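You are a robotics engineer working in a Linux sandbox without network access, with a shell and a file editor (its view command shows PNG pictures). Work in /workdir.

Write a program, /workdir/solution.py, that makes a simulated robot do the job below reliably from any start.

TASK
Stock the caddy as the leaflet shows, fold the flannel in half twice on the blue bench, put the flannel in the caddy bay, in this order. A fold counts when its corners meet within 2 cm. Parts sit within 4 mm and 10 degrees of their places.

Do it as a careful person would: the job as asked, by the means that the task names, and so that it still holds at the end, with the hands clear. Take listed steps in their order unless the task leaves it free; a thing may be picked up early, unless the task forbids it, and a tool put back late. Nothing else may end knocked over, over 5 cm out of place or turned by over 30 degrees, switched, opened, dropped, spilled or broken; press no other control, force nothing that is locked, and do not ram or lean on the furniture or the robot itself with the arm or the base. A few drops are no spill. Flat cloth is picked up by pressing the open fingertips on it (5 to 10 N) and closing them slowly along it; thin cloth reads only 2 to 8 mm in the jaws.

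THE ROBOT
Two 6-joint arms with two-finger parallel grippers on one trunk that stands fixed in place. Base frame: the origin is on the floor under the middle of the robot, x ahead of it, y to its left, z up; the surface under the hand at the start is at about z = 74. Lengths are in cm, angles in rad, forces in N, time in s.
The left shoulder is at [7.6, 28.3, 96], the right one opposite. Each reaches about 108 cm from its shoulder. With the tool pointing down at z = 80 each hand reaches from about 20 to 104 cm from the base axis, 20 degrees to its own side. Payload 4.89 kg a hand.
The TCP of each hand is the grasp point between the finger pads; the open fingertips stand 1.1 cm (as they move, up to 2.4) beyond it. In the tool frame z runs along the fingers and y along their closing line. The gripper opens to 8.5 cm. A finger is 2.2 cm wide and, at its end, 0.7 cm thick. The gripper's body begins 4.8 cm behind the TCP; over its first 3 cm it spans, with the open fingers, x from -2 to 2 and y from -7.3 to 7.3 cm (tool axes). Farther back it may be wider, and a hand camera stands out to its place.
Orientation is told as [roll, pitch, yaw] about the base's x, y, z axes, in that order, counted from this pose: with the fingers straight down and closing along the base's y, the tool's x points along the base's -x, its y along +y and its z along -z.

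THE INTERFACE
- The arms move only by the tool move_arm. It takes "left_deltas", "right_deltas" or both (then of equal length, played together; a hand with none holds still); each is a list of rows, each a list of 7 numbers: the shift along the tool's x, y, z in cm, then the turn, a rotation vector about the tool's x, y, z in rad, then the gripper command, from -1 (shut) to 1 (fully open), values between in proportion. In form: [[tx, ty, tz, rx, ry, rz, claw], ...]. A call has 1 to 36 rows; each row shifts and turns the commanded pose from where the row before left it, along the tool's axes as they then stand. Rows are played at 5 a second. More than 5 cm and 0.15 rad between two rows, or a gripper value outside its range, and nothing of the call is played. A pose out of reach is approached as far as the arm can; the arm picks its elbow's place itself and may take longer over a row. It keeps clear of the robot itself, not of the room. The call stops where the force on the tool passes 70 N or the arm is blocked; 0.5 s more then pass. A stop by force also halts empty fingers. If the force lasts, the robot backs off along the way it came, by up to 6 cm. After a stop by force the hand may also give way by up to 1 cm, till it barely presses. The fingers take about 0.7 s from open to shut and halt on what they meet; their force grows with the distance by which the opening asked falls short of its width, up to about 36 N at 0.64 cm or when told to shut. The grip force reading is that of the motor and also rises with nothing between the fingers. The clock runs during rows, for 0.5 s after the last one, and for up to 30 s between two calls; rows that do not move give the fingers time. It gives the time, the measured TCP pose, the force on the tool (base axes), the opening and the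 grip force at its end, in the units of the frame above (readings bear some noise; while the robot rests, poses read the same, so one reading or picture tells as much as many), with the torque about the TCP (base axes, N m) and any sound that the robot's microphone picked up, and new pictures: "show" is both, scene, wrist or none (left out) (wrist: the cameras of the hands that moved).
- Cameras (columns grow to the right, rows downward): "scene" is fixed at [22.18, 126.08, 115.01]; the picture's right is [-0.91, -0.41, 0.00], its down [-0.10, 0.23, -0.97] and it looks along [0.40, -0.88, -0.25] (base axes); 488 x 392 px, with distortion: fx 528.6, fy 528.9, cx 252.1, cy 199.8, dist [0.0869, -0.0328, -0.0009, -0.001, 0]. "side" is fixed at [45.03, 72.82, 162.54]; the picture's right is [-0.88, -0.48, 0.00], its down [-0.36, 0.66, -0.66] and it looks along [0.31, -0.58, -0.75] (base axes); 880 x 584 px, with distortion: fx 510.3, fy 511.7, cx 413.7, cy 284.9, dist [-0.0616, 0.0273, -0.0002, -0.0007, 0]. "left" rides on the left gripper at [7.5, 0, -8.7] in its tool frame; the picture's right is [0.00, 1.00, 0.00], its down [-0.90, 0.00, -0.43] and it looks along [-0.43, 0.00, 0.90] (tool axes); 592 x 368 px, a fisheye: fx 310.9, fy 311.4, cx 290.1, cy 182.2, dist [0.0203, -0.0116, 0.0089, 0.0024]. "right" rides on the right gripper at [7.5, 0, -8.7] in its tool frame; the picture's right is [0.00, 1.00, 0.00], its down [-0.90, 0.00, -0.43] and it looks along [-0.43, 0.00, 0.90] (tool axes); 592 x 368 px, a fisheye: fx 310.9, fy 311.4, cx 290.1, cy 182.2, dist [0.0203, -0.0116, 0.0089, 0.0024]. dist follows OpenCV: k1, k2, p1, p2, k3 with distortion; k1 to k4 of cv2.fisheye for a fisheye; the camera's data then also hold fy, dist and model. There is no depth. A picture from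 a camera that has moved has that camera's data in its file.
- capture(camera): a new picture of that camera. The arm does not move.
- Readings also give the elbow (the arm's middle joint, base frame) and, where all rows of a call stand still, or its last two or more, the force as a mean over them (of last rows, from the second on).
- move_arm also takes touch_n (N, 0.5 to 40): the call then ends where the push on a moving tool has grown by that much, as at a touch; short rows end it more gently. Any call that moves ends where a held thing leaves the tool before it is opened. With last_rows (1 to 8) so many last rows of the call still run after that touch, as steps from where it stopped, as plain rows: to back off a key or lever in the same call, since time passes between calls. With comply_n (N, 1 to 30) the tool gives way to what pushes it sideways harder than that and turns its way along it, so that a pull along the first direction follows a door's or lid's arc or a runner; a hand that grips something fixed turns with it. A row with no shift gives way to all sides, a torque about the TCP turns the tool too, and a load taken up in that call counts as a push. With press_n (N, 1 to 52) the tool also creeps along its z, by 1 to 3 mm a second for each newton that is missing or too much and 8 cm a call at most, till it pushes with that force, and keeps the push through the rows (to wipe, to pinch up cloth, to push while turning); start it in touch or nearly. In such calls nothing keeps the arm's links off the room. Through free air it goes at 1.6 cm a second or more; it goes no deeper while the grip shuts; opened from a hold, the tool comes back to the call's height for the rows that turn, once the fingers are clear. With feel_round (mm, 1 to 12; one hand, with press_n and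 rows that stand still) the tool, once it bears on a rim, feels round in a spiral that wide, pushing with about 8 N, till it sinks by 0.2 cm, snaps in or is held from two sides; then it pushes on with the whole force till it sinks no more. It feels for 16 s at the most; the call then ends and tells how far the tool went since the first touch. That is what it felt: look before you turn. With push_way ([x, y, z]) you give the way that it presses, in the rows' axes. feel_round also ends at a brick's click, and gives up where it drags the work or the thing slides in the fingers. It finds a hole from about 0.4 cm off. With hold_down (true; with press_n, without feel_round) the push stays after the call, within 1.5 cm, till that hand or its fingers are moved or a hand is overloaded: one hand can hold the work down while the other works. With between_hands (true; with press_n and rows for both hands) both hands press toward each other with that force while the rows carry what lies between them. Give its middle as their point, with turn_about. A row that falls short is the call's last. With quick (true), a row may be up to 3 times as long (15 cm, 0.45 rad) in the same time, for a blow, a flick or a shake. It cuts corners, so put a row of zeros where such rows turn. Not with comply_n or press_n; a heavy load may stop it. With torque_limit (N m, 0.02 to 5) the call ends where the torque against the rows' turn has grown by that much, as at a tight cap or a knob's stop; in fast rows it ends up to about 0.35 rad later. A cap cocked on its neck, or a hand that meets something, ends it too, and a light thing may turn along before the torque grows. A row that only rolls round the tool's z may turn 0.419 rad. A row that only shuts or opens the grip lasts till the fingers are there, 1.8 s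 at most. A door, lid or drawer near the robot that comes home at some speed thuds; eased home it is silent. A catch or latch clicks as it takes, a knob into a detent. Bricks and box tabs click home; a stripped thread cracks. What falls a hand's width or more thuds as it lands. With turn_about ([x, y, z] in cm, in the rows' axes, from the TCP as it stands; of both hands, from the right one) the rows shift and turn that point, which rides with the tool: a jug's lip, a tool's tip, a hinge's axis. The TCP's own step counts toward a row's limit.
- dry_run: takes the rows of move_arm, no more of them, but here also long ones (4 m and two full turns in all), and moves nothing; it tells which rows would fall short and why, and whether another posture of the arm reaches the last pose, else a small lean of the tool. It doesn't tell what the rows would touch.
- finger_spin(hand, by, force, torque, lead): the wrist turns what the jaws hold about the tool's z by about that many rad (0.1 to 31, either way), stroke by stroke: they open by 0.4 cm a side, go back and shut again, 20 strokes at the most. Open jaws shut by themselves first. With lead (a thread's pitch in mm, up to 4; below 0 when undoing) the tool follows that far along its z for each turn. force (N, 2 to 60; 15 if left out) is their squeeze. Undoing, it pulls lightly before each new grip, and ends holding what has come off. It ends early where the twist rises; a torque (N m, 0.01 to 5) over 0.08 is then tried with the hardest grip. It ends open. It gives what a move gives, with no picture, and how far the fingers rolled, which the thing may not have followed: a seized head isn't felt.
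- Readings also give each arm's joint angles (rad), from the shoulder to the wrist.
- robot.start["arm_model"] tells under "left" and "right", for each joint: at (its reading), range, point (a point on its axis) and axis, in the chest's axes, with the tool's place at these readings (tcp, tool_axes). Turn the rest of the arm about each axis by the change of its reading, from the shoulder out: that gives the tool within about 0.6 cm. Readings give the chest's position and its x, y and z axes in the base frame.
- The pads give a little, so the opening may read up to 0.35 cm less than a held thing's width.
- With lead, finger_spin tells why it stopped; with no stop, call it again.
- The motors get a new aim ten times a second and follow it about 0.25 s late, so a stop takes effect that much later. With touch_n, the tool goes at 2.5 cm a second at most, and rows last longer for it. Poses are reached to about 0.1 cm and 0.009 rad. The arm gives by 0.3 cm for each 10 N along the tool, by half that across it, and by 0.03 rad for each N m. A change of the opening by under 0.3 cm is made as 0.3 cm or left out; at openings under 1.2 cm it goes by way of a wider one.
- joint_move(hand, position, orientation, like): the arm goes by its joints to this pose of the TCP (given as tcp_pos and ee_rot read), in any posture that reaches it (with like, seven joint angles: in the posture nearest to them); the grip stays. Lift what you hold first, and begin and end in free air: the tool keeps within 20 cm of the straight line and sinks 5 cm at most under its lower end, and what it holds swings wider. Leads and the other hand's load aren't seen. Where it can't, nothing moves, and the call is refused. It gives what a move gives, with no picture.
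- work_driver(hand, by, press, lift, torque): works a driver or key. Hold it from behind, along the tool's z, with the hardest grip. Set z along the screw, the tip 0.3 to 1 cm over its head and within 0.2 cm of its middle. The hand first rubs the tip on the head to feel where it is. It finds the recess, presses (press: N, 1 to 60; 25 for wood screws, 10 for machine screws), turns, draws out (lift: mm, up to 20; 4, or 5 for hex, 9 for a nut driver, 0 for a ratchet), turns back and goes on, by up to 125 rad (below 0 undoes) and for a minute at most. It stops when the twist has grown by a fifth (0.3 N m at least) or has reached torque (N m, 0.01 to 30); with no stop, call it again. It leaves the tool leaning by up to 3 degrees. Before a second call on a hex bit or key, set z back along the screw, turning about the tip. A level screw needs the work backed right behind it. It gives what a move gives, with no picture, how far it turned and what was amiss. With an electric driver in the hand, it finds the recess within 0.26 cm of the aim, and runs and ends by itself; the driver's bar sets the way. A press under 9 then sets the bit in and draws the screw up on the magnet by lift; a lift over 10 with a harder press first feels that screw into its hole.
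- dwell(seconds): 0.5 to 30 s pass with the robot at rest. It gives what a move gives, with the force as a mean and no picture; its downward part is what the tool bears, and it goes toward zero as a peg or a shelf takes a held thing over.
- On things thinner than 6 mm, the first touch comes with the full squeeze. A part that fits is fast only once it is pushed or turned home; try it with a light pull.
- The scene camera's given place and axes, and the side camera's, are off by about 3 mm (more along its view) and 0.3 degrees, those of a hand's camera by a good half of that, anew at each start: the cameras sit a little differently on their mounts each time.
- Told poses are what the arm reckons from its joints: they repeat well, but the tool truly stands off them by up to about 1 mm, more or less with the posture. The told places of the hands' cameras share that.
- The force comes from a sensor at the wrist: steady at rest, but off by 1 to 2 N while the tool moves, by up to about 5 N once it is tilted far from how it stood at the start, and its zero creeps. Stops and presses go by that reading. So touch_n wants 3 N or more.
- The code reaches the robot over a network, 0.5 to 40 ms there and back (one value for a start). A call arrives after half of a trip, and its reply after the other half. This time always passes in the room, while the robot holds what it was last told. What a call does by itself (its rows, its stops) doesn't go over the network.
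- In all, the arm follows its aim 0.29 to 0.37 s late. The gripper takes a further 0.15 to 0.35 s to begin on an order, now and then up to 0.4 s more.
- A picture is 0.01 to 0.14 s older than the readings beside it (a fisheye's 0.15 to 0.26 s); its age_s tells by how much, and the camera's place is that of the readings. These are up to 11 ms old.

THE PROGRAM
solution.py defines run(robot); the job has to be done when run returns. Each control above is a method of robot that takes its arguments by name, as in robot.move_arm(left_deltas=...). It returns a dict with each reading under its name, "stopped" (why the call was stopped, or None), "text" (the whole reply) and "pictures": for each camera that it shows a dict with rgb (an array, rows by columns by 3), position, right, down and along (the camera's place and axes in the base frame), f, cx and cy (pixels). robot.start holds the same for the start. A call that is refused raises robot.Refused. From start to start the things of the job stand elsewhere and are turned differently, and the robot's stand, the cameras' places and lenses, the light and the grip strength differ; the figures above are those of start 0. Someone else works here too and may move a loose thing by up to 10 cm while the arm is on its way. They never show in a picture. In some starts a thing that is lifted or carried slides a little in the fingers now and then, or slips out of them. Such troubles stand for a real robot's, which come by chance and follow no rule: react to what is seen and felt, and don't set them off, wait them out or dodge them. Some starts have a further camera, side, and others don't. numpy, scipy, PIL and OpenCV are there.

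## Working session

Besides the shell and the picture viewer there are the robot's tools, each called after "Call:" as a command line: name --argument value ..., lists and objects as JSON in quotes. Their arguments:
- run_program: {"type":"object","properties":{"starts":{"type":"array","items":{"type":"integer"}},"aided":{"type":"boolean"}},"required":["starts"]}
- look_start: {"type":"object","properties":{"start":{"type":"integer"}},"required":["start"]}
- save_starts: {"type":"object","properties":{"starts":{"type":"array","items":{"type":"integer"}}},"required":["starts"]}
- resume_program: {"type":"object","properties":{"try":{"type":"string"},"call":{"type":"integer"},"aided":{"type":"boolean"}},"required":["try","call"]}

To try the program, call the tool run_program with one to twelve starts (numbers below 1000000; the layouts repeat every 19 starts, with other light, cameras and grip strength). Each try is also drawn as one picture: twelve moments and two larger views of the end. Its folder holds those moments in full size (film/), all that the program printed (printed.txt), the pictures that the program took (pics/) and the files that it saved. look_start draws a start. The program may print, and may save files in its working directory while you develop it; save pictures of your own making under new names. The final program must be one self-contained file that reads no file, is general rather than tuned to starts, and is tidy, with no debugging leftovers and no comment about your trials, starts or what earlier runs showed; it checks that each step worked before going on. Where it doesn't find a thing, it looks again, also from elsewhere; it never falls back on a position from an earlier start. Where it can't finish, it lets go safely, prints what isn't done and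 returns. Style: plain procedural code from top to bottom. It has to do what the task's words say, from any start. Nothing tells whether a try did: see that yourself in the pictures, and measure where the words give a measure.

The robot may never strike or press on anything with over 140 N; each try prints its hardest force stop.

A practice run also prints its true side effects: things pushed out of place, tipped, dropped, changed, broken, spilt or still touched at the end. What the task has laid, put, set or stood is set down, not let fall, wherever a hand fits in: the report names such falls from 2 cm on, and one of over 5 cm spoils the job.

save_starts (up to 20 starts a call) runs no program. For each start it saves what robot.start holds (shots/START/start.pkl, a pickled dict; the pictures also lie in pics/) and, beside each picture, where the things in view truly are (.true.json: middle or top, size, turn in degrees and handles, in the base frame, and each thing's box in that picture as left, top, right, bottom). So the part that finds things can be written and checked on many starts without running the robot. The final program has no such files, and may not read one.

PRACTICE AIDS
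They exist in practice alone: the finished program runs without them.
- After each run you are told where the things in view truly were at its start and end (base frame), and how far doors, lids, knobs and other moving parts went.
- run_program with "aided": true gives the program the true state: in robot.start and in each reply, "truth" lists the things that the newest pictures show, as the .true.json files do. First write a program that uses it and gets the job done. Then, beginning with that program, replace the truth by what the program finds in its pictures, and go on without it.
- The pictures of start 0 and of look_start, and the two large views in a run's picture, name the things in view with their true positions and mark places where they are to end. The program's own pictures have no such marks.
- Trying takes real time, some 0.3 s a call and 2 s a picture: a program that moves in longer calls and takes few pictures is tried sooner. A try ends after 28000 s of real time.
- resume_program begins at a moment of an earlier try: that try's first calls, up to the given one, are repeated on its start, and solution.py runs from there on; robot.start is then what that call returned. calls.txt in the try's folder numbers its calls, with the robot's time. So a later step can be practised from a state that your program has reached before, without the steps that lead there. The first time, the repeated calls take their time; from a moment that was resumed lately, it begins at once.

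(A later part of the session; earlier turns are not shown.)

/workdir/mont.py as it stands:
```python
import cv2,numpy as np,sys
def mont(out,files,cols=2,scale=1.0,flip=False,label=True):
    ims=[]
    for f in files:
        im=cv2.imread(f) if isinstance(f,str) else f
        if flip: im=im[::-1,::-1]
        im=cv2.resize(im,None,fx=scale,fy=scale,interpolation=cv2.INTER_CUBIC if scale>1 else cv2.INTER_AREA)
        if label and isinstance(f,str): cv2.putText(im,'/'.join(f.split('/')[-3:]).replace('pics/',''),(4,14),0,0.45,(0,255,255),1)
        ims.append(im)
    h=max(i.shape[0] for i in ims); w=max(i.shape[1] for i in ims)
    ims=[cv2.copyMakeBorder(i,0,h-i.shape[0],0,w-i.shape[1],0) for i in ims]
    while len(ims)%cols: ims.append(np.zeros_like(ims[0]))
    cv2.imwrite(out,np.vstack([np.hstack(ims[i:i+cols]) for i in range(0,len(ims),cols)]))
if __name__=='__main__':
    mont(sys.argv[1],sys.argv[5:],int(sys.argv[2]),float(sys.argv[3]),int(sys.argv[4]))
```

```bash
cd /workdir && cat src/h_fold.py src/i_main.py dev/klib.py dev/k1.py dev/m2.py
```

```text
# ---------------------------------------------------------------- folding the flannel

TUCK = NIP - LIP
FLIP_INSETS = (2.0, 2.8)


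def fit_box(points):
    """The rectangle that the outline follows: its middle, the way of its sides that lie nearest to y, its sizes across and along that."""
    (x, y), _, degrees = cv2.minAreaRect(points.astype(np.float32))
    along = heading(math.pi / 2 + wrap(math.radians(degrees), math.pi / 2))
    frame = np.array([-across(along), along])
    local = (points - [x, y]) @ frame.T
    half = np.abs(local).max(0)
    sides = np.array([[np.median(local[(sign * local[:, axis] > half[axis] / 2) & (np.abs(local[:, 1 - axis]) < 0.7 * half[1 - axis]), axis])
                       for sign in (-1, 1)] for axis in (0, 1)])
    return np.array([x, y]) + sides.mean(1) @ frame, along, sides[:, 1] - sides[:, 0]


def sides_of(middle, along, sizes):
    """For each side of a rectangle: its middle, the way inward, the rectangle's length that way and the side's width."""
    return [(middle - sign * sizes[axis] / 2 * way, sign * way, sizes[axis], sizes[1 - axis])
            for axis, way in enumerate((-across(along), along)) for sign in (1, -1)]


def check_fold(length, width):
    """Looks whether the flannel lies as a neat rectangle of this size, and gives that."""
    points, _ = overview()
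    middle, along, sizes = fit_box(points)
    corners = middle + box_points(*[(-side / 2, side / 2) for side in sizes], (0,))[:, :2] @ np.array([-across(along), along])
    gaps = [np.linalg.norm(points - corner, axis=1).min() for corner in corners]
    log("BOX", middle, along, sizes, np.array(gaps), "wanted", length, width)  #DEV
    if (np.abs(np.sort(sizes) - sorted((length, width))).max() > 1.8 or max(gaps) > 2.5) and not state.get("lenient"):
        raise Trouble("the fold is not neat")
    return middle, along, sizes


def find_end(hands, xy, angle, width):
    """Looks for the end of the half that lies on the bench, near this guess. Gives its middle, the angle inward and its width."""
    outlines = [flannel_outline([look(hand)]) for hand in hands]
    points, real, inward = map(np.concatenate, zip(*[(*outline, inward_ways(outline[0])) for outline in outlines]))
    for slack in (7.0, 2.0, 0.8):
        way, side = heading(angle), across(heading(angle))
        depth, aside = (points - xy) @ way, (points - xy) @ side
        end = real & (inward @ way > 0.92) & (np.abs(depth) < slack) & (np.abs(aside) < width / 2 + slack / 2)
        if end.sum() * STRIDE < width / 4:
            raise Trouble("the flannel's lower half does not lie straight")
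        offset, slope = least_squares(lambda line: line[0] + line[1] * aside[end] - depth[end], [np.median(depth[end]), 0.0],
                                      loss="soft_l1", f_scale=0.15).x
        flanks = [real & (sign * inward @ side < -0.92) & (np.abs(depth - offset - slope * aside - 3.5) < 2.5)
                  & (np.abs(aside - sign * width / 2) < 5.0) for sign in (-1, 1)]
        shifts = [np.median(aside[flank] + slope * (depth[flank] - offset - slope * aside[flank])) - sign * width / 2
                  for flank, sign in zip(flanks, (-1, 1)) if flank.sum() > 15]
        if not shifts:
            raise Trouble("the flannel's lower half does not lie straight")
        xy = xy + np.mean(shifts) * side + (offset + slope * np.mean(shifts)) * way
        angle -= math.atan(slope)
        width += shifts[-1] - shifts[0]
    corners = [xy + sign * width / 2 * across(heading(angle)) for sign in (-1, 1)]
    gaps = [np.linalg.norm(points - corner, axis=1).min() for corner in corners]
    log("END", xy, round(angle, 3), "width", round(width, 2), "n", end.sum(), len(shifts), "corners", *corners, "gaps", np.array(gaps))  #DEV
    return xy, angle, width, max(gaps)


def flip_stages(end, angle, length, tilt, *sweeps):
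    """Stages on the arc that takes a side over to the far end, by the angle swept."""
    radius = (length - TUCK) / 2
    return [(end - radius * (1 + math.cos(sweep)) * heading(angle), 0.8 + max(0.85 * radius * math.sin(sweep), 0.5), angle,
             -tilt * max(0.0, (sweep - 1.2) / 1.94)) for sweep in sweeps]


def plan_flip(box, first_way):
    """The cheapest way for both hands to take a short side of the halved flannel over to the other: (cost, side, spots, poses, tilt)."""
    options = [(math.inf,)]
    for side in sides_of(*box):
        edge, inward, length, width = side
        crease = across(inward) * np.sign(across(inward) @ first_way)
        pair = [(edge - (width / 2 - FLIP_INSETS[0]) * crease, inward), (edge + (width / 2 - FLIP_INSETS[1]) * crease, inward)]
        cost, spots, poses = plan_pair(pair, layers=2) if length > width else (0.0, None, None)
        if poses:
            angle = bearing(inward)
            hold = {hand: ((spots[hand][0] - edge) @ across(inward), yaw_and_lean(poses[hand][1])[0] - angle) for hand in HANDS}
            options += [(cost + 0.6 - tilt + 2.0 * strain(hold, flip_stages(edge + length * inward, angle, length, tilt, 1.6, math.pi)),
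                         side, spots, poses, tilt) for tilt in (0.6, 0.3, 0.0)]
    return min(options, key=lambda option: option[0])


def halving_stages(end, angle, length, *runs_and_heights):
    """Stages for the held edge, in shares of the length that hangs from it."""
    return [(end + run * (length - TUCK) * heading(angle), height * (length - TUCK), angle, 0.0) for run, height in runs_and_heights]


def plan_halving(hold, angle, length, width):
    """Where the ends are to meet and the angle from there to the crease, so that the second fold finds room and reach too."""
    plans = []
    for slant in (-1.1, -0.9, -0.7, -0.5, -0.3, 0.0, 0.3, 0.5, 0.7, 0.9, 1.1):
        way = np.sign(hold["left"][0]) * heading(slant)
        new_angle = angle + wrap(bearing(way) - angle)
        reached = [(hand, run * way + aside * across(way)) for hand, (aside, _) in hold.items() for run in (0.0, 0.6 * length)]
        reached += [(hand, (length / 2 - FLIP_INSETS[1] if SIDE[hand] * way[1] >= 0 else FLIP_INSETS[0]) * way + sign * width / 2 * across(way))
                    for hand in HANDS for sign in (-1, 1)]
        score, end = best_place(strip(way, (-1.5, length / 2 + 1.0), (width / 2 + 1.0,) * 2), strip(way, (-3.0, 0.6 * length), (width / 2,) * 2), reached)
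        effort = strain(hold, halving_stages(end, new_angle, length, (-0.15, 1.1), (0.74, 0.33), (0.07, 0.03)))
        cost = 2.0 * effort + (plan_flip((end + length / 4 * way, across(way), (length / 2, width)), way)[0] if effort < math.inf else 0.0)
        log("plan", slant, end, round(score, 2), round(effort, 2), round(cost, 2))  #DEV
        plans.append((0.5 * score - cost, end, new_angle))
    score, end, new_angle = max(plans, key=lambda plan: plan[0])
    if score == -math.inf:
        raise Trouble("there is no place in reach to fold the flannel")
    return end, new_angle


def first_fold(insets, width):
    """Hangs the flannel by the edge that both hands hold, drags its lower half onto the bench and brings the held half back over it.

    Gives the rectangle that it then makes and the way from the ends to the crease.
    """
    middle, angle, hold = pair_hold()
    length = SHORT_SIDE + LONG_SIDE - width
    end, new_angle = plan_halving(hold, angle, length, width)
    state["flannel"] = end + length / 4 * heading(new_angle)
    hang(hold, middle, angle, end - 4.5 * heading(new_angle), new_angle, LONG_SIDE - TUCK + 2.8)
    hold = {hand: (np.sign(aside) * (width / 2 - insets[hand] - 0.5), yaw) for hand, (aside, yaw) in hold.items()}
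    swing(hold, halving_stages(end, new_angle, length, (-0.15, 1.1), (0.38, 0.6), (0.74, 0.33)), step=2.0)
    rel("laid", HANDS)  #DEV
    swing(hold, halving_stages(end, new_angle, length, (0.55, 0.39), (0.36, 0.36)), step=1.5, rest=2)
    rel("half", HANDS)  #DEV
    end, new_angle, seen_width, gap = find_end(HANDS, end, new_angle, width)
    width = min((SHORT_SIDE, LONG_SIDE), key=lambda side: abs(side - seen_width))
    if abs(seen_width - width) > 1.5 or gap > 1.5:
        raise Trouble("the flannel's lower half does not lie flat")
    hold = {hand: (np.sign(aside) * (seen_width / 2 - insets[hand]), yaw) for hand, (aside, yaw) in hold.items()}
    swing(hold, [(end + (TUCK - 0.4 + run) * heading(new_angle), height, new_angle, 0.0)
                 for run, height in ((3.2, 6.5), (0.4, 3.1), (-0.2, 1.6), (0.0, 0.8))], step=1.0)
    rel("down", HANDS); [look(h) for h in HANDS]  #DEV
    release(*HANDS)
    return check_fold((SHORT_SIDE + LONG_SIDE - width) / 2, width), heading(new_angle)


def second_fold(box, first_way):
    """Takes both layers of a short side and lays them over on the other short side.

    Gives the rectangle that the flannel then makes, and the place of its four corners.
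    """
    cost, *plan = plan_flip(box, first_way)
    if cost == math.inf:
        raise Trouble("the halved flannel is out of reach")
    (edge, inward, length, width), spots, poses, tilt = plan
    log("flip", round(cost, 2), edge, tilt)  #DEV
    take(spots, poses)
    rel("pinched", HANDS); [look(h) for h in HANDS]  #DEV
    angle, end = bearing(inward), edge + length * inward
    hold = hold_of(HANDS, edge, angle)
    swing(hold, flip_stages(end, angle, length, tilt, 0.35, 0.8, 1.2, 1.6), step=1.5, rest=2)
    rel("top", HANDS)  #DEV
    end, back, _, _ = find_end(HANDS, end, angle + math.pi, width)
    angle += wrap(back - math.pi - angle)
    swing(hold, flip_stages(end, angle, length, tilt, 2.0, 2.4, 2.75, 3.0, math.pi), step=1.2)
    rel("down", HANDS); [look(h) for h in HANDS]  #DEV
    release(*HANDS)
    [look(h) for h in HANDS]  #DEV
    crease = across(heading(angle)) * np.sign(across(heading(angle)) @ first_way)
    return check_fold(length / 2, width), end - width / 2 * crease


def put_in_bay(box, way, corner, nip=5.0, press=6.0, inset=3.8):
    """Takes all layers of the folded flannel beside their open corner, and lays it square in the middle of the bay."""
    park("left")
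    edge, inward, length, width = max(sides_of(*box), key=lambda side: side[1] @ way)
    spot = edge + np.sign((corner - edge) @ across(inward)) * (width / 2 - inset) * across(inward)
    spots = {"right": (spot, inward)}
    take(spots, plan_pinch(spots, {"right": 0.0}, nip, 4)[1], nip, press)
    look("right"); rel("pinched", spots)  #DEV
    trail = box[0] - spot - (nip - LIP) * inward
    angle, reach = bearing(trail), np.linalg.norm(trail)
    free = reach + (length * abs(unit(trail) @ inward) + width * abs(unit(trail) @ across(inward))) / 2
    hold = hold_of(spots, tip_of("right")[:2], angle)
    turns = [wrap(state["caddy"][2] + quarter * math.pi / 2 - bearing(inward)) + lap * 2 * math.pi for quarter in range(4) for lap in (-1, 0, 1)]
    new_angle = angle + min((turn for turn in turns if abs(yaw_of("right") + turn - 0.1) < 2.5),
                            key=lambda turn: heading(angle + turn) @ [0.3, 1.0] + 0.1 * abs(turn))
    way = heading(new_angle)
    end = from_caddy(state["caddy"], BAY_MIDDLE)[:2] - reach * way
    log("bay", end, way, free, reach)  #DEV
    start = tip_of("right")[:2]
    swing(hold, [(start + 2.0 * heading(angle), 6.0, angle, 0.0)], step=1.0, rest=2)
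    look("right"); rel("raised", spots)  #DEV
    hang(hold, start + 2.0 * heading(angle), angle, end + (free + 1.0) * way, new_angle, free + 6.0, 0.3)
    swing(hold, [(end + run * way, height, new_angle, tilt) for run, height, tilt in (
        (free + 1.0, free + 2.5, 0.3), (0.55 * free + 1.0, 0.55 * free + 1.0, 0.3), (2.0, 3.2, 0.3), (0.0, 1.8, 0.2))], step=1.2)
    look("right"); rel("laid", spots)  #DEV
    release("right")
    view_from_above("right", from_caddy(state["caddy"], BAY_MIDDLE)[:2], 22.0)
    ft("END")  #DEV


# ---------------------------------------------------------------- the job

def fold_flannel():
    """Spreads the flannel until a whole edge shows and folds it from there, anew after each mishap."""
    widest, stale = 0.0, 0
    for _ in range(state.get("rounds", 14)):
        try:
            points, real = overview()
            keep("round")  #DEV
            share = cv2.contourArea(points.astype(np.float32)) / (SHORT_SIDE * LONG_SIDE)
            stale = 0 if share > widest + 0.06 else stale + 1
            widest = max(widest, share)
            choice = choose_edge(points, real) if share > 0.35 and stale < 3 else None
            log("ROUND", _, "share", round(share, 2), "stale", stale, choice and (round(choice[0]["span"], 1), choice[0]["whole"], choice[0]["insets"]))  #DEV
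            if choice is None:
                widest = 0.0
                open_out(points, real)
                continue
            edge, spots, poses = choice
            take(spots, poses)
            if not edge["whole"]:
                lay_out()
                continue
            insets = {hand: edge["insets"][spots[hand] is edge["spots"][1]] for hand in HANDS}
            width = min((SHORT_SIDE, LONG_SIDE), key=lambda side: abs(edge["span"] + sum(insets.values()) + 0.5 - side))
            box, way = first_fold(insets, width)
            state["box"] = box, way; keep("fold1")  #DEV
            widest = 0.0
            box, corner = second_fold(box, way)
            state["box"] = box, way, corner; keep("fold2")  #DEV
            return box, way, corner
        except Trouble as trouble:
            log("TROUBLE", trouble); ft("trouble", True)  #DEV
            lower_flannel()
    raise Trouble("the flannel is not folded")

OVERHANG = 2.7
PITCH = 0.75


def note_front(views):
    """Notes a point on the bench's near edge and the angle from there onto the bench, where these pictures show it from above."""
    points = []
    for view in views:
        blue, other = (to_map(view, mask) > 0.5 for mask in (view["bench"], view["seen"] & ~view["bench"] & ~flannel_mask(view)))
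        step = blue[4:] & blue[2:-2] & other[1:-3] & other[:-4] & (np.abs(state["inside"][2:-2]) < 2.5)
        points += [xy - CELL / 2 * AHEAD for xy in MAP_XY[2:-2][step] if abs(xy[1]) < 40 and xy[0] < view["position"][0] + 1]
    if len(points) > 80:
        x, y = np.transpose(points)
        offset, slope = least_squares(lambda line: line[0] + line[1] * y - x, [np.median(x), 0.0], loss="cauchy", f_scale=0.2).x
        state["front"] = np.array([offset, 0.0]), -math.atan(slope)
        log("front", len(points), state["front"])  #DEV


def look_at_front():
    x = MAP_XY[:, 320, 0][state["top"][:, 320].argmax()]
    travel({hand: route(hand, *camera_pose([x + 4.0, 16.0 * SIDE[hand], BENCH_Z + 36.0], 0.0, -0.25 * AHEAD), BENCH_Z + 16, OPEN) for hand in HANDS}, step=4.8, rest=2)
    note_front([look(hand) for hand in HANDS])


def berth(length, width):
    """The middle of the side by which a rectangle of this size is to overhang the bench's near edge, clear of all things."""
    point, angle = state["front"]
    edges = point - OVERHANG * heading(angle) + np.arange(-30.0, 30.0, 0.5)[:, None] * across(heading(angle))
    room = map_value(state["room"], edges[:, None] + strip(heading(angle), (0.0, length), (width / 2,) * 2), 9.0).min(1)
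    return edges[np.argmax(np.minimum(room, 4.0) - 0.05 * np.abs(edges[:, 1]))]


def plan_slide(side, hands, spread):
    """The cheapest way to slide a rectangle until this side overhangs: its cost, and for each hand the fingertips' way."""
    edge, inward, length, width = side
    new_angle = state["front"][1]
    start, goal, angle = edge + length / 2 * inward, berth(length, width) + length / 2 * heading(new_angle), new_angle + wrap(bearing(inward) - new_angle)
    vias = goal + box_points(np.arange(0.0, 25.0, 2.0), np.arange(-12.0, 13.0, 2.0), (0,))[:, :2]
    shares = np.linspace(0, 1, 13)[:, None]
    paths = np.array([(1 - shares) ** 2 * start + 2 * shares * (1 - shares) * (2 * via - (start + goal) / 2) + shares ** 2 * goal for via in vias])
    angles = np.interp(shares[:, 0], (0.1, 0.8), (angle, new_angle))
    shapes = np.array([strip(heading(a), (-length / 2, length / 2), (width / 2,) * 2) for a in angles])
    room = np.minimum(map_value(state["room"], paths[:, :, None] + shapes, 9.0), 2.5)[:, 1:].min(2)
    costs = 0.03 * np.linalg.norm(np.diff(paths, axis=1), axis=2).sum(1) - room.min(1) - room.mean(1)
    options = [(math.inf, None)]
    for index, sign in itertools.product(np.argsort(costs)[:12], (1, -1)):
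        ways = {hand: [(xy + sign * SIDE[hand] * spread * heading(a), 0.0, a - (angle + new_angle) / 2, 0.0) for xy, a in zip(paths[index], angles)] for hand in hands}
        try:
            stages = [tip_poses(dict(zip(ways, points)), slack=0) for points in zip(*ways.values())]
        except Trouble:
            continue
        lean = max(np.linalg.norm(yaw_and_lean(pose[1])[1]) for stage in stages for pose in stage.values())
        options.append((costs[index] + 3.0 * lean + 0.3 * abs(new_angle - angle), stages))
    return min(options, key=lambda option: option[0])


def slide(sides, hands, spread):
    """Presses the shut fingertips on the flannel and slides it until one of these sides overhangs the bench's near edge."""
    cost, stages = min((plan_slide(side, hands, spread) for side in sides), key=lambda option: option[0])
    if stages is None:
        raise Trouble("the flannel cannot be slid to the bench's edge")
    log("slide", round(cost, 2))  #DEV
    come_over(stages[0], 0.0, 2.5)
    for hand, (position, axes) in stages[0].items():
        move(hand, position - 0.5 * UP, axes, step=0.4, touch_n=3.0)
    ft("pressed", True)  #DEV
    travel({hand: [(None,)] + [(stage[hand][0] + (place_of(hand) - stages[0][hand][0])[2] * UP, stage[hand][1]) for stage in stages[1:]] for hand in hands}, step=1.5, press_n=5.0)
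    ft("slid", True)  #DEV
    travel({hand: [(place_of(hand) + 4.0 * UP,), (place_of(hand) + 14.0 * UP + at_height(6.0 * SIDE[hand] * LEFT, 0.0),)] for hand in hands}, step=3.0)


def slanted(hand, xy, height, angle, pitch, splay):
    """The pose whose fingertips are there and close in the upright plane along `angle`: pitched that way, and swung inward by `splay`."""
    way = heading(angle)
    axes = tool_axes(0.0, pitch * way) @ DOWN @ tool_axes(angle - SIDE[hand] * math.pi / 2, -SIDE[hand] * splay * across(way))
    return at_height(xy, BENCH_Z + height) - TIP * axes[:, 2], axes


def flip(side, insets=(2.2, 2.2), arc=0.6, last_pitch=-0.5, splay=0.25, drop=1.5, stroke=4.5, extra=0.0, draw=0.0):
    edge, inward, length, width = side
    point, front = state["front"]
    angle = bearing(inward)
    asides = {hand: SIDE[hand] * (width / 2 - inset) for hand, inset in zip(HANDS, insets)}
    bites = {hand: (point - edge - aside * across(inward)) @ heading(front) - 0.3 for hand, aside in asides.items()}
    log("bites", bites, round(angle, 3))  #DEV

    def poses(xy, height, angle, pitch, width=None):
        return {hand: (*slanted(hand, xy + asides[hand] * across(heading(angle)) + bites[hand] * sign * heading(angle), height, angle, pitch, splay), width) for hand in HANDS}

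    def go(stages, **options):
        stages = [poses(*stage) for stage in stages]
        log("spare", [round(min(spare_reach(h, *s[h][:2]) for h in HANDS), 1) for s in stages], "gap", round(min(gap_between(*(arm_balls(h, *s[h][:2]) for h in HANDS)) for s in stages), 1))  #DEV
        if not travel({hand: [stage[hand] for stage in stages] for hand in HANDS}, **options):
            raise Trouble("an arm was stopped")

    def scoop(back, height, opened):
        shift = opened / 2 * heading(PITCH) + (TIP - tip_length(opened)) * heading(PITCH - math.pi / 2)
        return edge + (shift[0] - back) * inward, height + shift[1], angle, PITCH, opened

    sign = 1
    first = poses(*scoop(5.0, 11.0, 6.0))
    travel({hand: [(first[hand][0] + 6.0 * SIDE[hand] * at_height(LEFT, 0), *first[hand][1:])] for hand in HANDS}, step=4.5)
    go([scoop(5.0, -2.7, 6.0)], step=3.0, rest=2)
    [look(h) for h in HANDS]; ft("before")  #DEV
    go([scoop(0.7, -2.7, 6.0)] + [scoop(0.5, -1.0, 3.0)] * 4 + [scoop(0.0, 0.7, 0.0)], step=1.2, rest=5)
    [look(h) for h in HANDS]; rel("gripped", HANDS)  #DEV
    if not all(holds(hand) for hand in HANDS):
        raise Trouble("the fingers did not catch the flannel")
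    bite = np.mean(list(bites.values()))
    edge = edge - draw * inward
    end, radius = edge + length * inward, length / 2 - bite
    go([(edge, 0.9, angle, PITCH)] + [(end - (length / 2 + radius * math.cos(sweep) + bite) * inward, 0.9 + arc * radius * math.sin(sweep), angle, pitch)
        for sweep, pitch in ((0.4, 0.7), (0.8, 0.55), (1.2, 0.35), (1.6, 0.1))], step=1.5, rest=2)
    rel("top", HANDS)  #DEV
    end, back, _, _ = find_end(HANDS, end, angle + math.pi, width)
    angle += wrap(back - math.pi - angle)
    inward, sign = heading(angle), -1
    end = end + extra * inward
    go([(end - radius * (1 + math.cos(sweep)) * inward, drop + arc * radius * math.sin(sweep), angle, share * last_pitch)
        for sweep, share in ((2.0, 0.2), (2.4, 0.6), (2.8, 1.0), (math.pi, 1.0))], step=1.2, rest=2)
    [look(h) for h in HANDS]; rel("down", HANDS)  #DEV
    go([(end, drop, angle, last_pitch, opened) for opened in (1.2, 2.0)], rest=3)
    [look(h) for h in HANDS]; rel("opened", HANDS)  #DEV
    go([(end + stroke * inward, drop, angle, last_pitch)], step=0.8)
    ft("stroked", True)  #DEV
    go([(end + (stroke + 2.0) * inward, 8.0, angle, last_pitch), (end, 16.0, angle, 0.0)], step=3.0, rest=1)
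    [look(h) for h in HANDS]  #DEV
    return check_fold(length / 2, width)
import traceback
def run(robot):
    restore(robot, "031_start20/s0309.pkl"); state["lenient"] = True
    try:
        box, way = state["box"]
        look_at_front()
        slide([s for s in sides_of(*box) if s[2] > s[3]], HANDS, max(box[2]) / 2 - 6.5)
        state["flannel"] = state["front"][0] + [12, -5]
        box = check_fold(*box[2])
        keep("at edge")
        side = max(sides_of(*box), key=lambda s: s[1][0])
        box = flip(side, draw=5.0, last_pitch=-0.4)
        keep("fold2")
    except Trouble as t:
        log("END", t); ft("trouble", True); look("right"); look("left")
    except Exception:
        log("CRASH", traceback.format_exc())
import os, random, re, traceback
def run(robot):
    global pick_part
    begin(robot)
    S = int(re.search(r"start(\d+)", os.getcwd()).group(1)) if re.search(r"start(\d+)", os.getcwd()) else int(abs(place_of("left")[0]) * 100)
    log("cwd", os.getcwd(), S)
    rnd = random.Random(S); real_pick = pick_part; done = set()
    def dropping(hand, part, grip):
        held = real_pick(hand, part, grip)
        if part["name"] not in done and grip["next"] is None:
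            done.add(part["name"]); xy = free_spot()
            move(hand, at_height(xy, place_of(hand)[2]), tool_axes(rnd.uniform(-1, 1), rnd.uniform(0.3, 0.8) * heading(rnd.uniform(-1.5, 1.5))))
            move(hand, width=OPEN, rest=5); log("DROPPED", part["name"]); check_held(hand, held)
        return held
    if S % 2: pick_part = dropping
    try:
        stock_caddy()
    except Trouble as t:
        log("STOCKFAIL", t)
    state["rounds"] = 7 if S % 2 == 0 else 5
    try:
        find_flannel()
        box, way, corner = fold_flannel()
        log("FOLDED"); ft("folded")
        view_from_above("right", box[0], 14.0)
    except Trouble as t:
        log("END", t); ft("trouble", True)
    except Exception:
        log("CRASH", traceback.format_exc())
```

```bash
cd /workdir && cat src/b_caddy.py && sed -n 1,60p src/d_stock.py && grep -n "^def " src/c_parts.py src/d_stock.py && tail -45 src/d_stock.py
```

```text
# ---------------------------------------------------------------- finding the caddy

# The caddy's own frame: x from the pockets toward the bay, origin in its middle.
CADDY_SIZE = np.array([30.5, 22.5])
DECK = 2.3
BAY_MIDDLE = np.array([3.8, 0.0])
POCKETS = {"jar": ((-11.52, 7.77), (4.6,)), "brush": ((-9.71, -1.1), (2.84, 9.3)),
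           "eraser": ((-13.51, -1.1), (2.25, 5.03)),
           "white dauber": ((-13.41, -8.57), (1.72,)), "red dauber": ((-9.61, -8.57), (1.72,))}


def from_caddy(caddy, points):
    """Base-frame places of points on the deck; caddy is (x, y, yaw, deck height)."""
    points = np.asarray(points, float)
    xy = caddy[:2] + points[..., :1] * heading(caddy[2]) + points[..., 1:2] * across(heading(caddy[2]))
    return np.concatenate([xy, np.full(xy.shape[:-1] + (1,), caddy[3])], -1)


def caddy_clouds():
    """Convex point sets that cover the caddy and what stands in its pockets."""
    boxes = (box_points((-15.3, 15.3), (-11.3, 11.3), (-DECK, 0.7)), box_points((-14.7, -8.3), (-9.8, 10.0), (0.0, 3.9)))
    return [from_caddy(state["caddy"], box[:, :2]) + box[:, 2:] * UP for box in boxes]


def rim_points(names):
    """Points on the pockets' rims, with the direction from the pocket onto the deck."""
    points, normals = [], []
    for name in names:
        middle, size = POCKETS[name]
        if len(size) == 1:
            for angle in np.linspace(0, 2 * math.pi, int(12 + 8 * size[0]), endpoint=False):
                normals.append(heading(angle))
                points.append(middle + heading(angle) * size[0] / 2)
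            continue
        for normal in np.array([[1, 0], [-1, 0], [0, 1], [0, -1]]):
            half = abs(across(normal) @ size) / 2 - 0.3
            for offset in np.linspace(-half, half, int(4 + 4 * half)):
                normals.append(normal)
                points.append(middle + normal * size / 2 + across(normal) * offset)
    return np.array(points), np.array(normals, float)


def rim_sightings(view, caddy, names, span):
    """Where the picture steps from dark pocket to light deck, within `span` of each rim point."""
    points, normals = rim_points(names)
    offsets = np.arange(-span - 0.1, span + 0.11, 0.02)
    pixels = project(view, from_caddy(caddy, points[:, None] + normals[:, None] * offsets[:, None]))
    profile = sample(view["colour"][..., 0], pixels)
    slope = ndimage.gaussian_filter1d(profile, 2.5, axis=1, order=1, mode="nearest")[:, 5:-5] / 0.02
    best = slope.argmax(1)
    rows = np.arange(len(best))
    warmth = sample(view["red"] - view["blue"], pixels[rows, np.minimum(best + 17, len(offsets) - 1)])
    visible = sample(view["seen"], pixels).min(1) > 0.5
    good = visible & (slope[rows, best] > 0.8) & (best > 0) & (best < slope.shape[1] - 1) & (abs(warmth - 1.0) < 0.45)
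    return points[good], normals[good], pixels[rows, best + 5][good]


def fit_caddy(views, caddy, names, calibrate=False, spans=(0.7, 0.35, 0.25)):
    """Fits the caddy to its pockets' rims, and with `calibrate` the right camera's mount and the deck height too.

    Gives the caddy, the mount and how many rim points a picture agrees on.
    """
    mount = state["mount"]["right"]

    def unpack(values):
        return (values[:4], values[4:]) if calibrate else (np.r_[values, caddy[3]], mount)

    def misfit(values):
        pose, trial = unpack(values)
        turn = np.array([heading(pose[2]), across(heading(pose[2]))]).T
        errors = [(((on_level(mounted(view, trial), pixels, pose[3])[:, :2] - pose[:2]) @ turn - points) * normals).sum(1)
                  for view, (points, normals, pixels) in zip(views, sightings)]
        prior = np.r_[trial[:3] / 0.2, trial[3:] / 0.003, (pose[3] - BENCH_Z - DECK) / 0.05] * 0.12
        return np.concatenate(errors + [prior])

    agreeing = 0
    for span in spans:
        sightings = [rim_sightings(mounted(view, mount), caddy, names, span) for view in views]
        start = np.r_[caddy, mount] if calibrate else caddy[:3]
        fit = least_squares(misfit, start, loss="cauchy", f_scale=span / 4, x_scale="jac")
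        caddy, mount = unpack(fit.x)
        agreeing = (np.abs(fit.fun[:-7]) < 0.08).sum() / len(views)
    return caddy, mount, agreeing


def spot_caddy(views):
    """Rough pose of the caddy from its outline and its pockets, or None."""
    evidence = 0
    for view in views:
        wood = (abs(view["red"] - 0.53) < 0.13) & (abs(view["blue"] + 0.55) < 0.17)
        evidence = evidence + to_map(view, (2.0 * wood - 1) * view["seen"], BENCH_Z + DECK)
    evidence = np.pad(np.clip(evidence, -1, 1).astype(np.float32), 88)[::2, ::2]
    grid = 2 * CELL * np.stack(np.mgrid[-44:45, -44:45], -1)
    best = (0.45, None)
    for yaw in np.radians(np.arange(-180, 180, 3)):
        local = grid @ np.array([heading(yaw), across(heading(yaw))]).T
        beyond = (np.abs(local) - CADDY_SIZE / 2).max(-1)
        template = np.where(beyond < 0, 1.0, np.where(beyond < 2, -1.0, 0.0))
        for middle, size in POCKETS.values():
            gap = np.abs(local - middle)
            template[np.hypot(*gap.T).T < size[0] / 2 if len(size) == 1 else (gap < np.array(size) / 2).all(-1)] = -3.0
        score = cv2.matchTemplate(evidence, template.astype(np.float32), cv2.TM_CCORR) / np.abs(template).sum()
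        if score.max() > best[0]:
            cell = np.array(np.unravel_index(score.argmax(), score.shape))
            best = (score.max(), np.r_[MAP_ORIGIN + 2 * CELL * cell, yaw, BENCH_Z + DECK])
    return best[1]


# ---------------------------------------------------------------- looking round

def survey():
    """Pictures of the whole bench from both hands. Keeps the maps of its top and of its bare part."""
    views = []
    for x, y, z in ((56.0, 27.0, 126.0), (72.0, 21.0, 120.0)):
        travel({hand: route(hand, *camera_pose([x, y * SIDE[hand], z]), BENCH_Z + 16, OPEN) for hand in HANDS}, step=4.8, rest=1)
        views += [look(hand) for hand in HANDS]
    state["bare"] = bare_bench(views)
    state["top"] = filled_hull(largest(state["bare"]))
    if state["top"].sum() * CELL ** 2 < 2000:
        raise Trouble("the blue bench is not in sight")
    return views


def view_from_above(hand, xy, distance, yaw=None):
    """A picture with the fingers pointing at this place on the bench from that far."""
    away = outward(hand, xy)
    for lean in (0.0, 0.15, 0.3, 0.45, 0.6, 0.75):
        axes = tool_axes(bearing(away) if yaw is None else yaw, lean * away)
        position = at_height(xy, BENCH_Z) - distance * axes[:, 2]
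        if spare_reach(hand, position, axes) > 1:
            travel({hand: route(hand, position, axes, min(position[2], BENCH_Z + 16), OPEN)}, step=4.8, rest=1)
            return look(hand)
    raise Trouble("a place on the bench is out of reach")


def hand_for(xy, swap):
    """The right hand where it reaches well, since it serves the caddy; with `swap` the other one, if it reaches."""
    spare = {hand: spare_reach(hand, at_height(xy, BENCH_Z + 14), tool_axes()) for hand in HANDS}
    hand = "right" if spare["right"] > min(2.0, spare["left"]) and xy[1] < 25.0 else "left"
    return OTHER[hand] if swap and spare[OTHER[hand]] > 0 and SIDE[hand] * xy[1] < 30.0 else hand


def measure_caddy(views, empty):
    """Finds the caddy by its empty pockets. While all are empty, they also calibrate the right camera."""
    caddy = spot_caddy(views)
    if caddy is None:
        raise Trouble("the caddy is not in sight")
    park("left")
    close = []
    for turn, height in ((-1.3, 9.0), (0.0, 19.0), (0.0, 9.0), (1.55, 9.0)):
        yaw = wrap(caddy[2] + turn)
        position = from_caddy(caddy, (-11.5, 0.0)) + at_height(2.5 * heading(yaw), height)
        if spare_reach("right", position, tool_axes(yaw)) > 0:
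            travel({"right": route("right", position, tool_axes(yaw), position[2], OPEN)}, step=4.8, rest=3)
            close.append(look("right"))
    if not close:
        raise Trouble("the caddy is out of reach")
    caddy = fit_caddy(close, caddy, empty, spans=(1.0, 0.6))[0]
    caddy, mount, agreeing = fit_caddy(close, caddy, empty, calibrate=len(empty) == len(POCKETS))
    log("caddy", caddy, mount * [1, 1, 1, 57, 57, 57], agreeing, state["T"].get("caddy bay"))  #DEV
    if agreeing < 0.25 * len(rim_points(empty)[0]):
        raise Trouble("the caddy's pockets are not clear in the pictures")
    state["caddy"], state["mount"]["right"] = caddy, mount
    note_things(state["bare"])


def caddy_map(margin):
    local = (MAP_XY - state["caddy"][:2]) @ np.array([heading(state["caddy"][2]), across(heading(state["caddy"][2]))]).T
src/c_parts.py:3:def rings(*levels):
src/c_parts.py:8:def slab(length, width, low, high, bevel=0.0):
src/c_parts.py:39:def coloured(view, name):
src/c_parts.py:44:def clouds_of(name, middle, axes):
src/c_parts.py:48:def half_height(name, axes):
src/c_parts.py:53:def evidence_for(view, name):
src/c_parts.py:66:def coverage(view, cloud, pixels, softness):
src/c_parts.py:74:def fit_part(view, name, pose_of, values, prior=None, rounds=2, steps=8):
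src/c_parts.py:111:def fit_resting(view, name, rest, xy, yaw, **options):
src/c_parts.py:122:def patches(view, colour, allowed):
src/c_parts.py:133:def spot_part(view, name, allowed):
src/d_stock.py:3:def survey():
src/d_stock.py:16:def view_from_above(hand, xy, distance, yaw=None):
src/d_stock.py:28:def hand_for(xy, swap):
src/d_stock.py:35:def measure_caddy(views, empty):
src/d_stock.py:59:def caddy_map(margin):
src/d_stock.py:64:def part_on_bench(view, name):
src/d_stock.py:68:def spot_parts(views, names):
src/d_stock.py:76:def find_part(name, swap):
src/d_stock.py:107:def clearance(view, part, points):
src/d_stock.py:120:def turns_to_go(name, axes):
src/d_stock.py:126:def upright_grips(hand, part):
src/d_stock.py:143:def lying_grips(hand, part):
src/d_stock.py:166:def choose_grip(hand, part, view):
src/d_stock.py:187:def pick_part(hand, part, grip):
src/d_stock.py:218:def carrying_pose(held, foot, part_axes):
src/d_stock.py:224:def check_held(hand, held):
src/d_stock.py:230:def let_go(hand, held, spare):
src/d_stock.py:236:def free_spot():
src/d_stock.py:244:def set_down(hand, held, rest):
src/d_stock.py:268:def insert(held, empty):
src/d_stock.py:312:def press_home(name, foot):
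src/d_stock.py:327:def stock(name, empty):
src/d_stock.py:354:def stock_caddy():
        log("proud", name, round(proud, 2))  #DEV
        move("right", top + UP * 2.5, step=1.5)
        if proud < 0.2:
            break
    if abs(proud) > 0.3:
        raise Trouble(f"the {name} does not sit in its pocket")


def stock(name, empty):
    """Brings one part into its pocket, by way of the open bench where it has to be stood up or taken afresh."""
    failures = 0
    for _ in range(14):
        hand, held = "right", None
        try:
            if state.pop("caddy lost", False):
                measure_caddy(survey(), empty)
            hand, part, view = find_part(name, swap=failures % 2 == 1 and failures > 1)
            grip = choose_grip(hand, part, view)
            held = pick_part(hand, part, grip)
            if grip["next"] is None:
                press_home(name, insert(held, empty))
                return
            set_down(hand, held, grip["next"])
            failures = 0
        except Trouble as trouble:
            log("TROUBLE", trouble); look(hand); state["robot"].capture(camera="scene"); state["calls"] += 1  #DEV
            failures += 1
            move(hand, at_height(place_of(hand), max(place_of(hand)[2], BENCH_Z + 14)), step=2.0)
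            if held and state["asked"][hand] == 0 and abs(opening(hand) - held["width"]) < 0.5:
                set_down(hand, held, part["axes"])
            if failures > 5 or "sight" in str(trouble):
                raise
    raise Trouble(f"the {name} is not in the caddy")


def stock_caddy():
    views = survey()
    names = list(PARTS)
    measure_caddy(views, names)
    state["spotted"] = {}
    spot_parts(views, names)
    for index, name in enumerate(names):
        stock(name, names[index:])
```

```bash
cd /workdir && cat ov.py sv.py lg.sh an2.py; ./lg.sh runs/034_start20 "FT|REL|END|BOX|bites|spare|front|slide" 260 | head -60; df -h /workdir | tail -1
```

```text
from t6 import *
import re
# ov.py cols size RUN[:regex] : top views at the overviews of these runs
ims=[]
for a in sys.argv[3:]:
    d,*sel=a.split(':'); L=open(f'runs/{d}/log.txt').read().splitlines()
    for i,l in enumerate(L):
        m=re.match(r'\[\d+\|(\d+)\|\d+\] (ROUND \d+|BOX)',l)
        if m and (not sel or re.search(sel[0],m.group(1)+' '+m.group(2))):
            n=int(m.group(1)); vs=[vpkl(f'runs/{d}/v{x:04d}.pkl') for x in (n-1,n)]
            im,P,pts,real=draw(vs,int(sys.argv[2]),None if 'BOX' in l else 24)
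            if 'ROUND' in l:
                for k in L[i+1:i+40]:
                    if 'ROUND' in k or 'FT hang' in k: break
                    q=re.search(r'PINCH (\w+) \[\s*(\S+)\s+(\S+)\s*\].* w (\S+)',k)
                    if q: p=P([float(q.group(2)),float(q.group(3))]); cv2.circle(im,p,4,(255,0,255),-1); cv2.putText(im,q.group(4),(p[0]+4,p[1]+4),0,0.4,(255,255,255),1)
            cv2.putText(im,f"{d[-2:]}:{n} {m.group(2).replace('ROUND ','R')}",(2,12),0,0.45,(0,255,255),1); ims.append(im)
mont('v/a.png',ims,int(sys.argv[1]),1.0)
import sys,pickle,cv2,numpy as np,glob
from mont import mont
# sv.py cols scale RUN:n,n RUN:n ...   shows pictures by call number
ims=[]
for a in sys.argv[3:]:
    d,ns=a.split(':')
    for n in ns.split(','):
        p=pickle.load(open(f'runs/{d}/v{int(n):04d}.pkl','rb'))[0]
        i=cv2.convertScaleAbs(np.ascontiguousarray(np.asarray(p['rgb'])[:,:,::-1]),alpha=1.3); cv2.putText(i,d[-7:]+':'+n,(4,18),0,0.65,(0,255,255),2); ims.append(i)
mont('v/a.png',ims,int(sys.argv[1]),float(sys.argv[2]))
#!/bin/bash
# compact log: lg.sh rundir [regex]
sed 's/stopped in row \([0-9]*\).*/STOP\1/; s/err \[[^]]*\] [0-9.]* //; s/  */ /g; s/np.float64//g; s/array//g' $1/log.txt | grep -v " look " | grep -E "${2:-.}" | cut -c1-${3:-230}
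import sys,re,glob,numpy as np
np.set_printoptions(precision=1,suppress=True,linewidth=200,sign=' ')
# corners in the frame of the measured end (u inward, v aside, z), at "down" and after release
for d in sorted(glob.glob('runs/'+sys.argv[1]+'*')):
    tips={};pin={}
    for l in open(d+'/log.txt'):
        n=re.match(r'\[\d+\|(\d+)',l)
        m=re.search(r'FT (\w+) (\[\[.*?\]\]) open',l)
        if m:
            c=np.array(eval(m.group(2)))
            if m.group(1)=='down': down=c
        m=re.search(r'PINCH (\w+).* w (\S+)',l)
        if m: pin[m.group(1)]=m.group(2)
        m=re.search(r'REL down (\w+) \[(.*?)\] (\S+)',l)
        if m: tips[m.group(1)]=(np.array(m.group(2).split(),float),m.group(3))
        m=re.search(r' END \[(.*?)\] (\S+) width (\S+)',l)
        if m: e=np.array(m.group(1).split(),float); a=float(m.group(2)); w=float(m.group(3))
        if ' BOX ' in l:
            R=np.array([[np.cos(a),np.sin(a),0],[-np.sin(a),np.cos(a),0],[0,0,1]]); f=lambda p:(p-np.r_[e,74])@R.T
            print(d[-7:],n.group(1),'width',w,'tips',*[f"{h[0]}{f(t[0])} w{pin[h]}>{t[1]}" for h,t in tips.items()])
            print('    down ',*f(down)); print('    after',*f(c))
[544|312|3] front 575 (([54.89, 0. ]), -0.0014044080006659985)
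[544|312|3] slide -4.42
[552|316|14] FT pressed [[72.7, 12.9, 75.2], [73.2, 13.6, 74.1], [58.8, -16.4, 74.8], [58.7, -15.9, 75.1]] open 0.5 top 75.9 sides [32. 1.4 33.3 0.6] [32.4 32.9]
[556|318|28] FT slid [[84.9, 3.2, 75.1], [85.7, 3.1, 74.1], [52.5, 2.7, 73.4], [52.7, 2.9, 74.3]] open 0.49 top 75.9 sides [32.2 1.3 33.2 0.9] [32.4 33. ]
[560|322|34] FT overview [[84.8, 3.4, 75.0], [85.7, 3.1, 74.1], [52.5, 2.7, 73.3], [52.6, 2.8, 74.1]] open 0.49 top 76.0 sides [32.2 1.3 33.2 0.8] [32.4 33.1]
[560|322|34] BOX [68.85 -3.84] [-0.06 1. ] [34.04 14.45] [0.12 0.4 0.34 1.29] wanted 14.434441224625834 33.246006076721955
[560|322|34] bites {'left': (3.027201615476294), 'right': (2.413317190497554)} 0.06
[565|323|36] spare [(43.4)] gap 3.3
[567|326|40] FT before [[84.8, 3.4, 75.0], [85.7, 3.1, 74.1], [52.5, 2.7, 73.3], [52.6, 2.8, 74.1]] open 0.49 top 76.0 sides [32.2 1.3 33.2 0.8] [32.4 33.1]
[567|326|40] spare [(40.8), (41.8), (41.8), (41.8), (41.8), (42.4)] gap 3.3
[571|330|50] FT gripped [[84.8, 3.4, 75.0], [85.7, 3.1, 74.1], [53.3, 2.6, 76.2], [53.0, 2.2, 76.6]] open 0.48 top 76.6 sides [31.9 1.3 32.5 0.6] [31.5 32.8]
[571|330|50] REL gripped left [54.59 0.31 74.98] 0.27
[571|330|50] REL gripped right [54.54 -9.71 74.77] 0.27
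[571|330|50] spare [(45.4), (45.3), (42.3), (35.9), (26.5)] gap 3.3
[576|332|66] FT top [[80.3, 3.6, 75.0], [81.1, 3.4, 74.1], [64.0, 3.3, 84.8], [64.0, 3.0, 85.3]] open 0.32 top 85.3 sides [19.3 1.2 20.2 0.6] [19. 20.4]
[576|332|66] REL top left [64.31 0.96 83.12] 0.27
[576|332|66] REL top right [64.29 -9.13 83.48] 0.27
[576|334|69] END [81.96 -3.41] 3.303 width 15.55 n 255 2 corners [80.71 4.26] [ 83.21 -11.09] gaps [0.25 0.16]
[576|334|69] spare [(17.5), (9.0), (2.2), (1.7)] gap 3.3
[581|338|86] FT down [[79.9, 4.1, 75.0], [80.5, 3.9, 74.1], [78.4, 3.4, 77.2], [78.7, 3.2, 77.5]] open 0.24 top 77.5 sides [2.9 1.1 3.8 0.5] [2.8 3.9]
[581|338|86] REL down left [78.18 1.01 75.58] 0.27
[581|338|86] REL down right [80.41 -8.66 75.47] 0.27
[581|338|86] spare [(1.7), (1.7)] gap 3.3
[583|342|92] FT opened [[80.0, 4.2, 74.5], [80.6, 3.9, 74.1], [79.4, 3.6, 77.2], [79.6, 3.3, 77.4]] open 0.25 top 77.4 sides [3.1 0.8 3.3 0.4] [2.8 3.5]
[583|342|92] REL opened left [78.14 1.09 75.47] 1.98
[583|342|92] REL opened right [80.31 -8.75 75.49] 2.01
[583|342|92] spare [(-2.8)] gap 3.3
[584|343|95] END an arm was stopped
[584|344|96] FT trouble [[80.7, 4.5, 74.5], [80.9, 4.1, 74.1], [81.0, 3.9, 76.2], [81.3, 3.7, 76.5]] open 0.26 top 76.8 sides [2.2 0.6 2.1 0.5] [1.8 2.5]
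/dev/vda        252G  4.6G   77G   6% /
```

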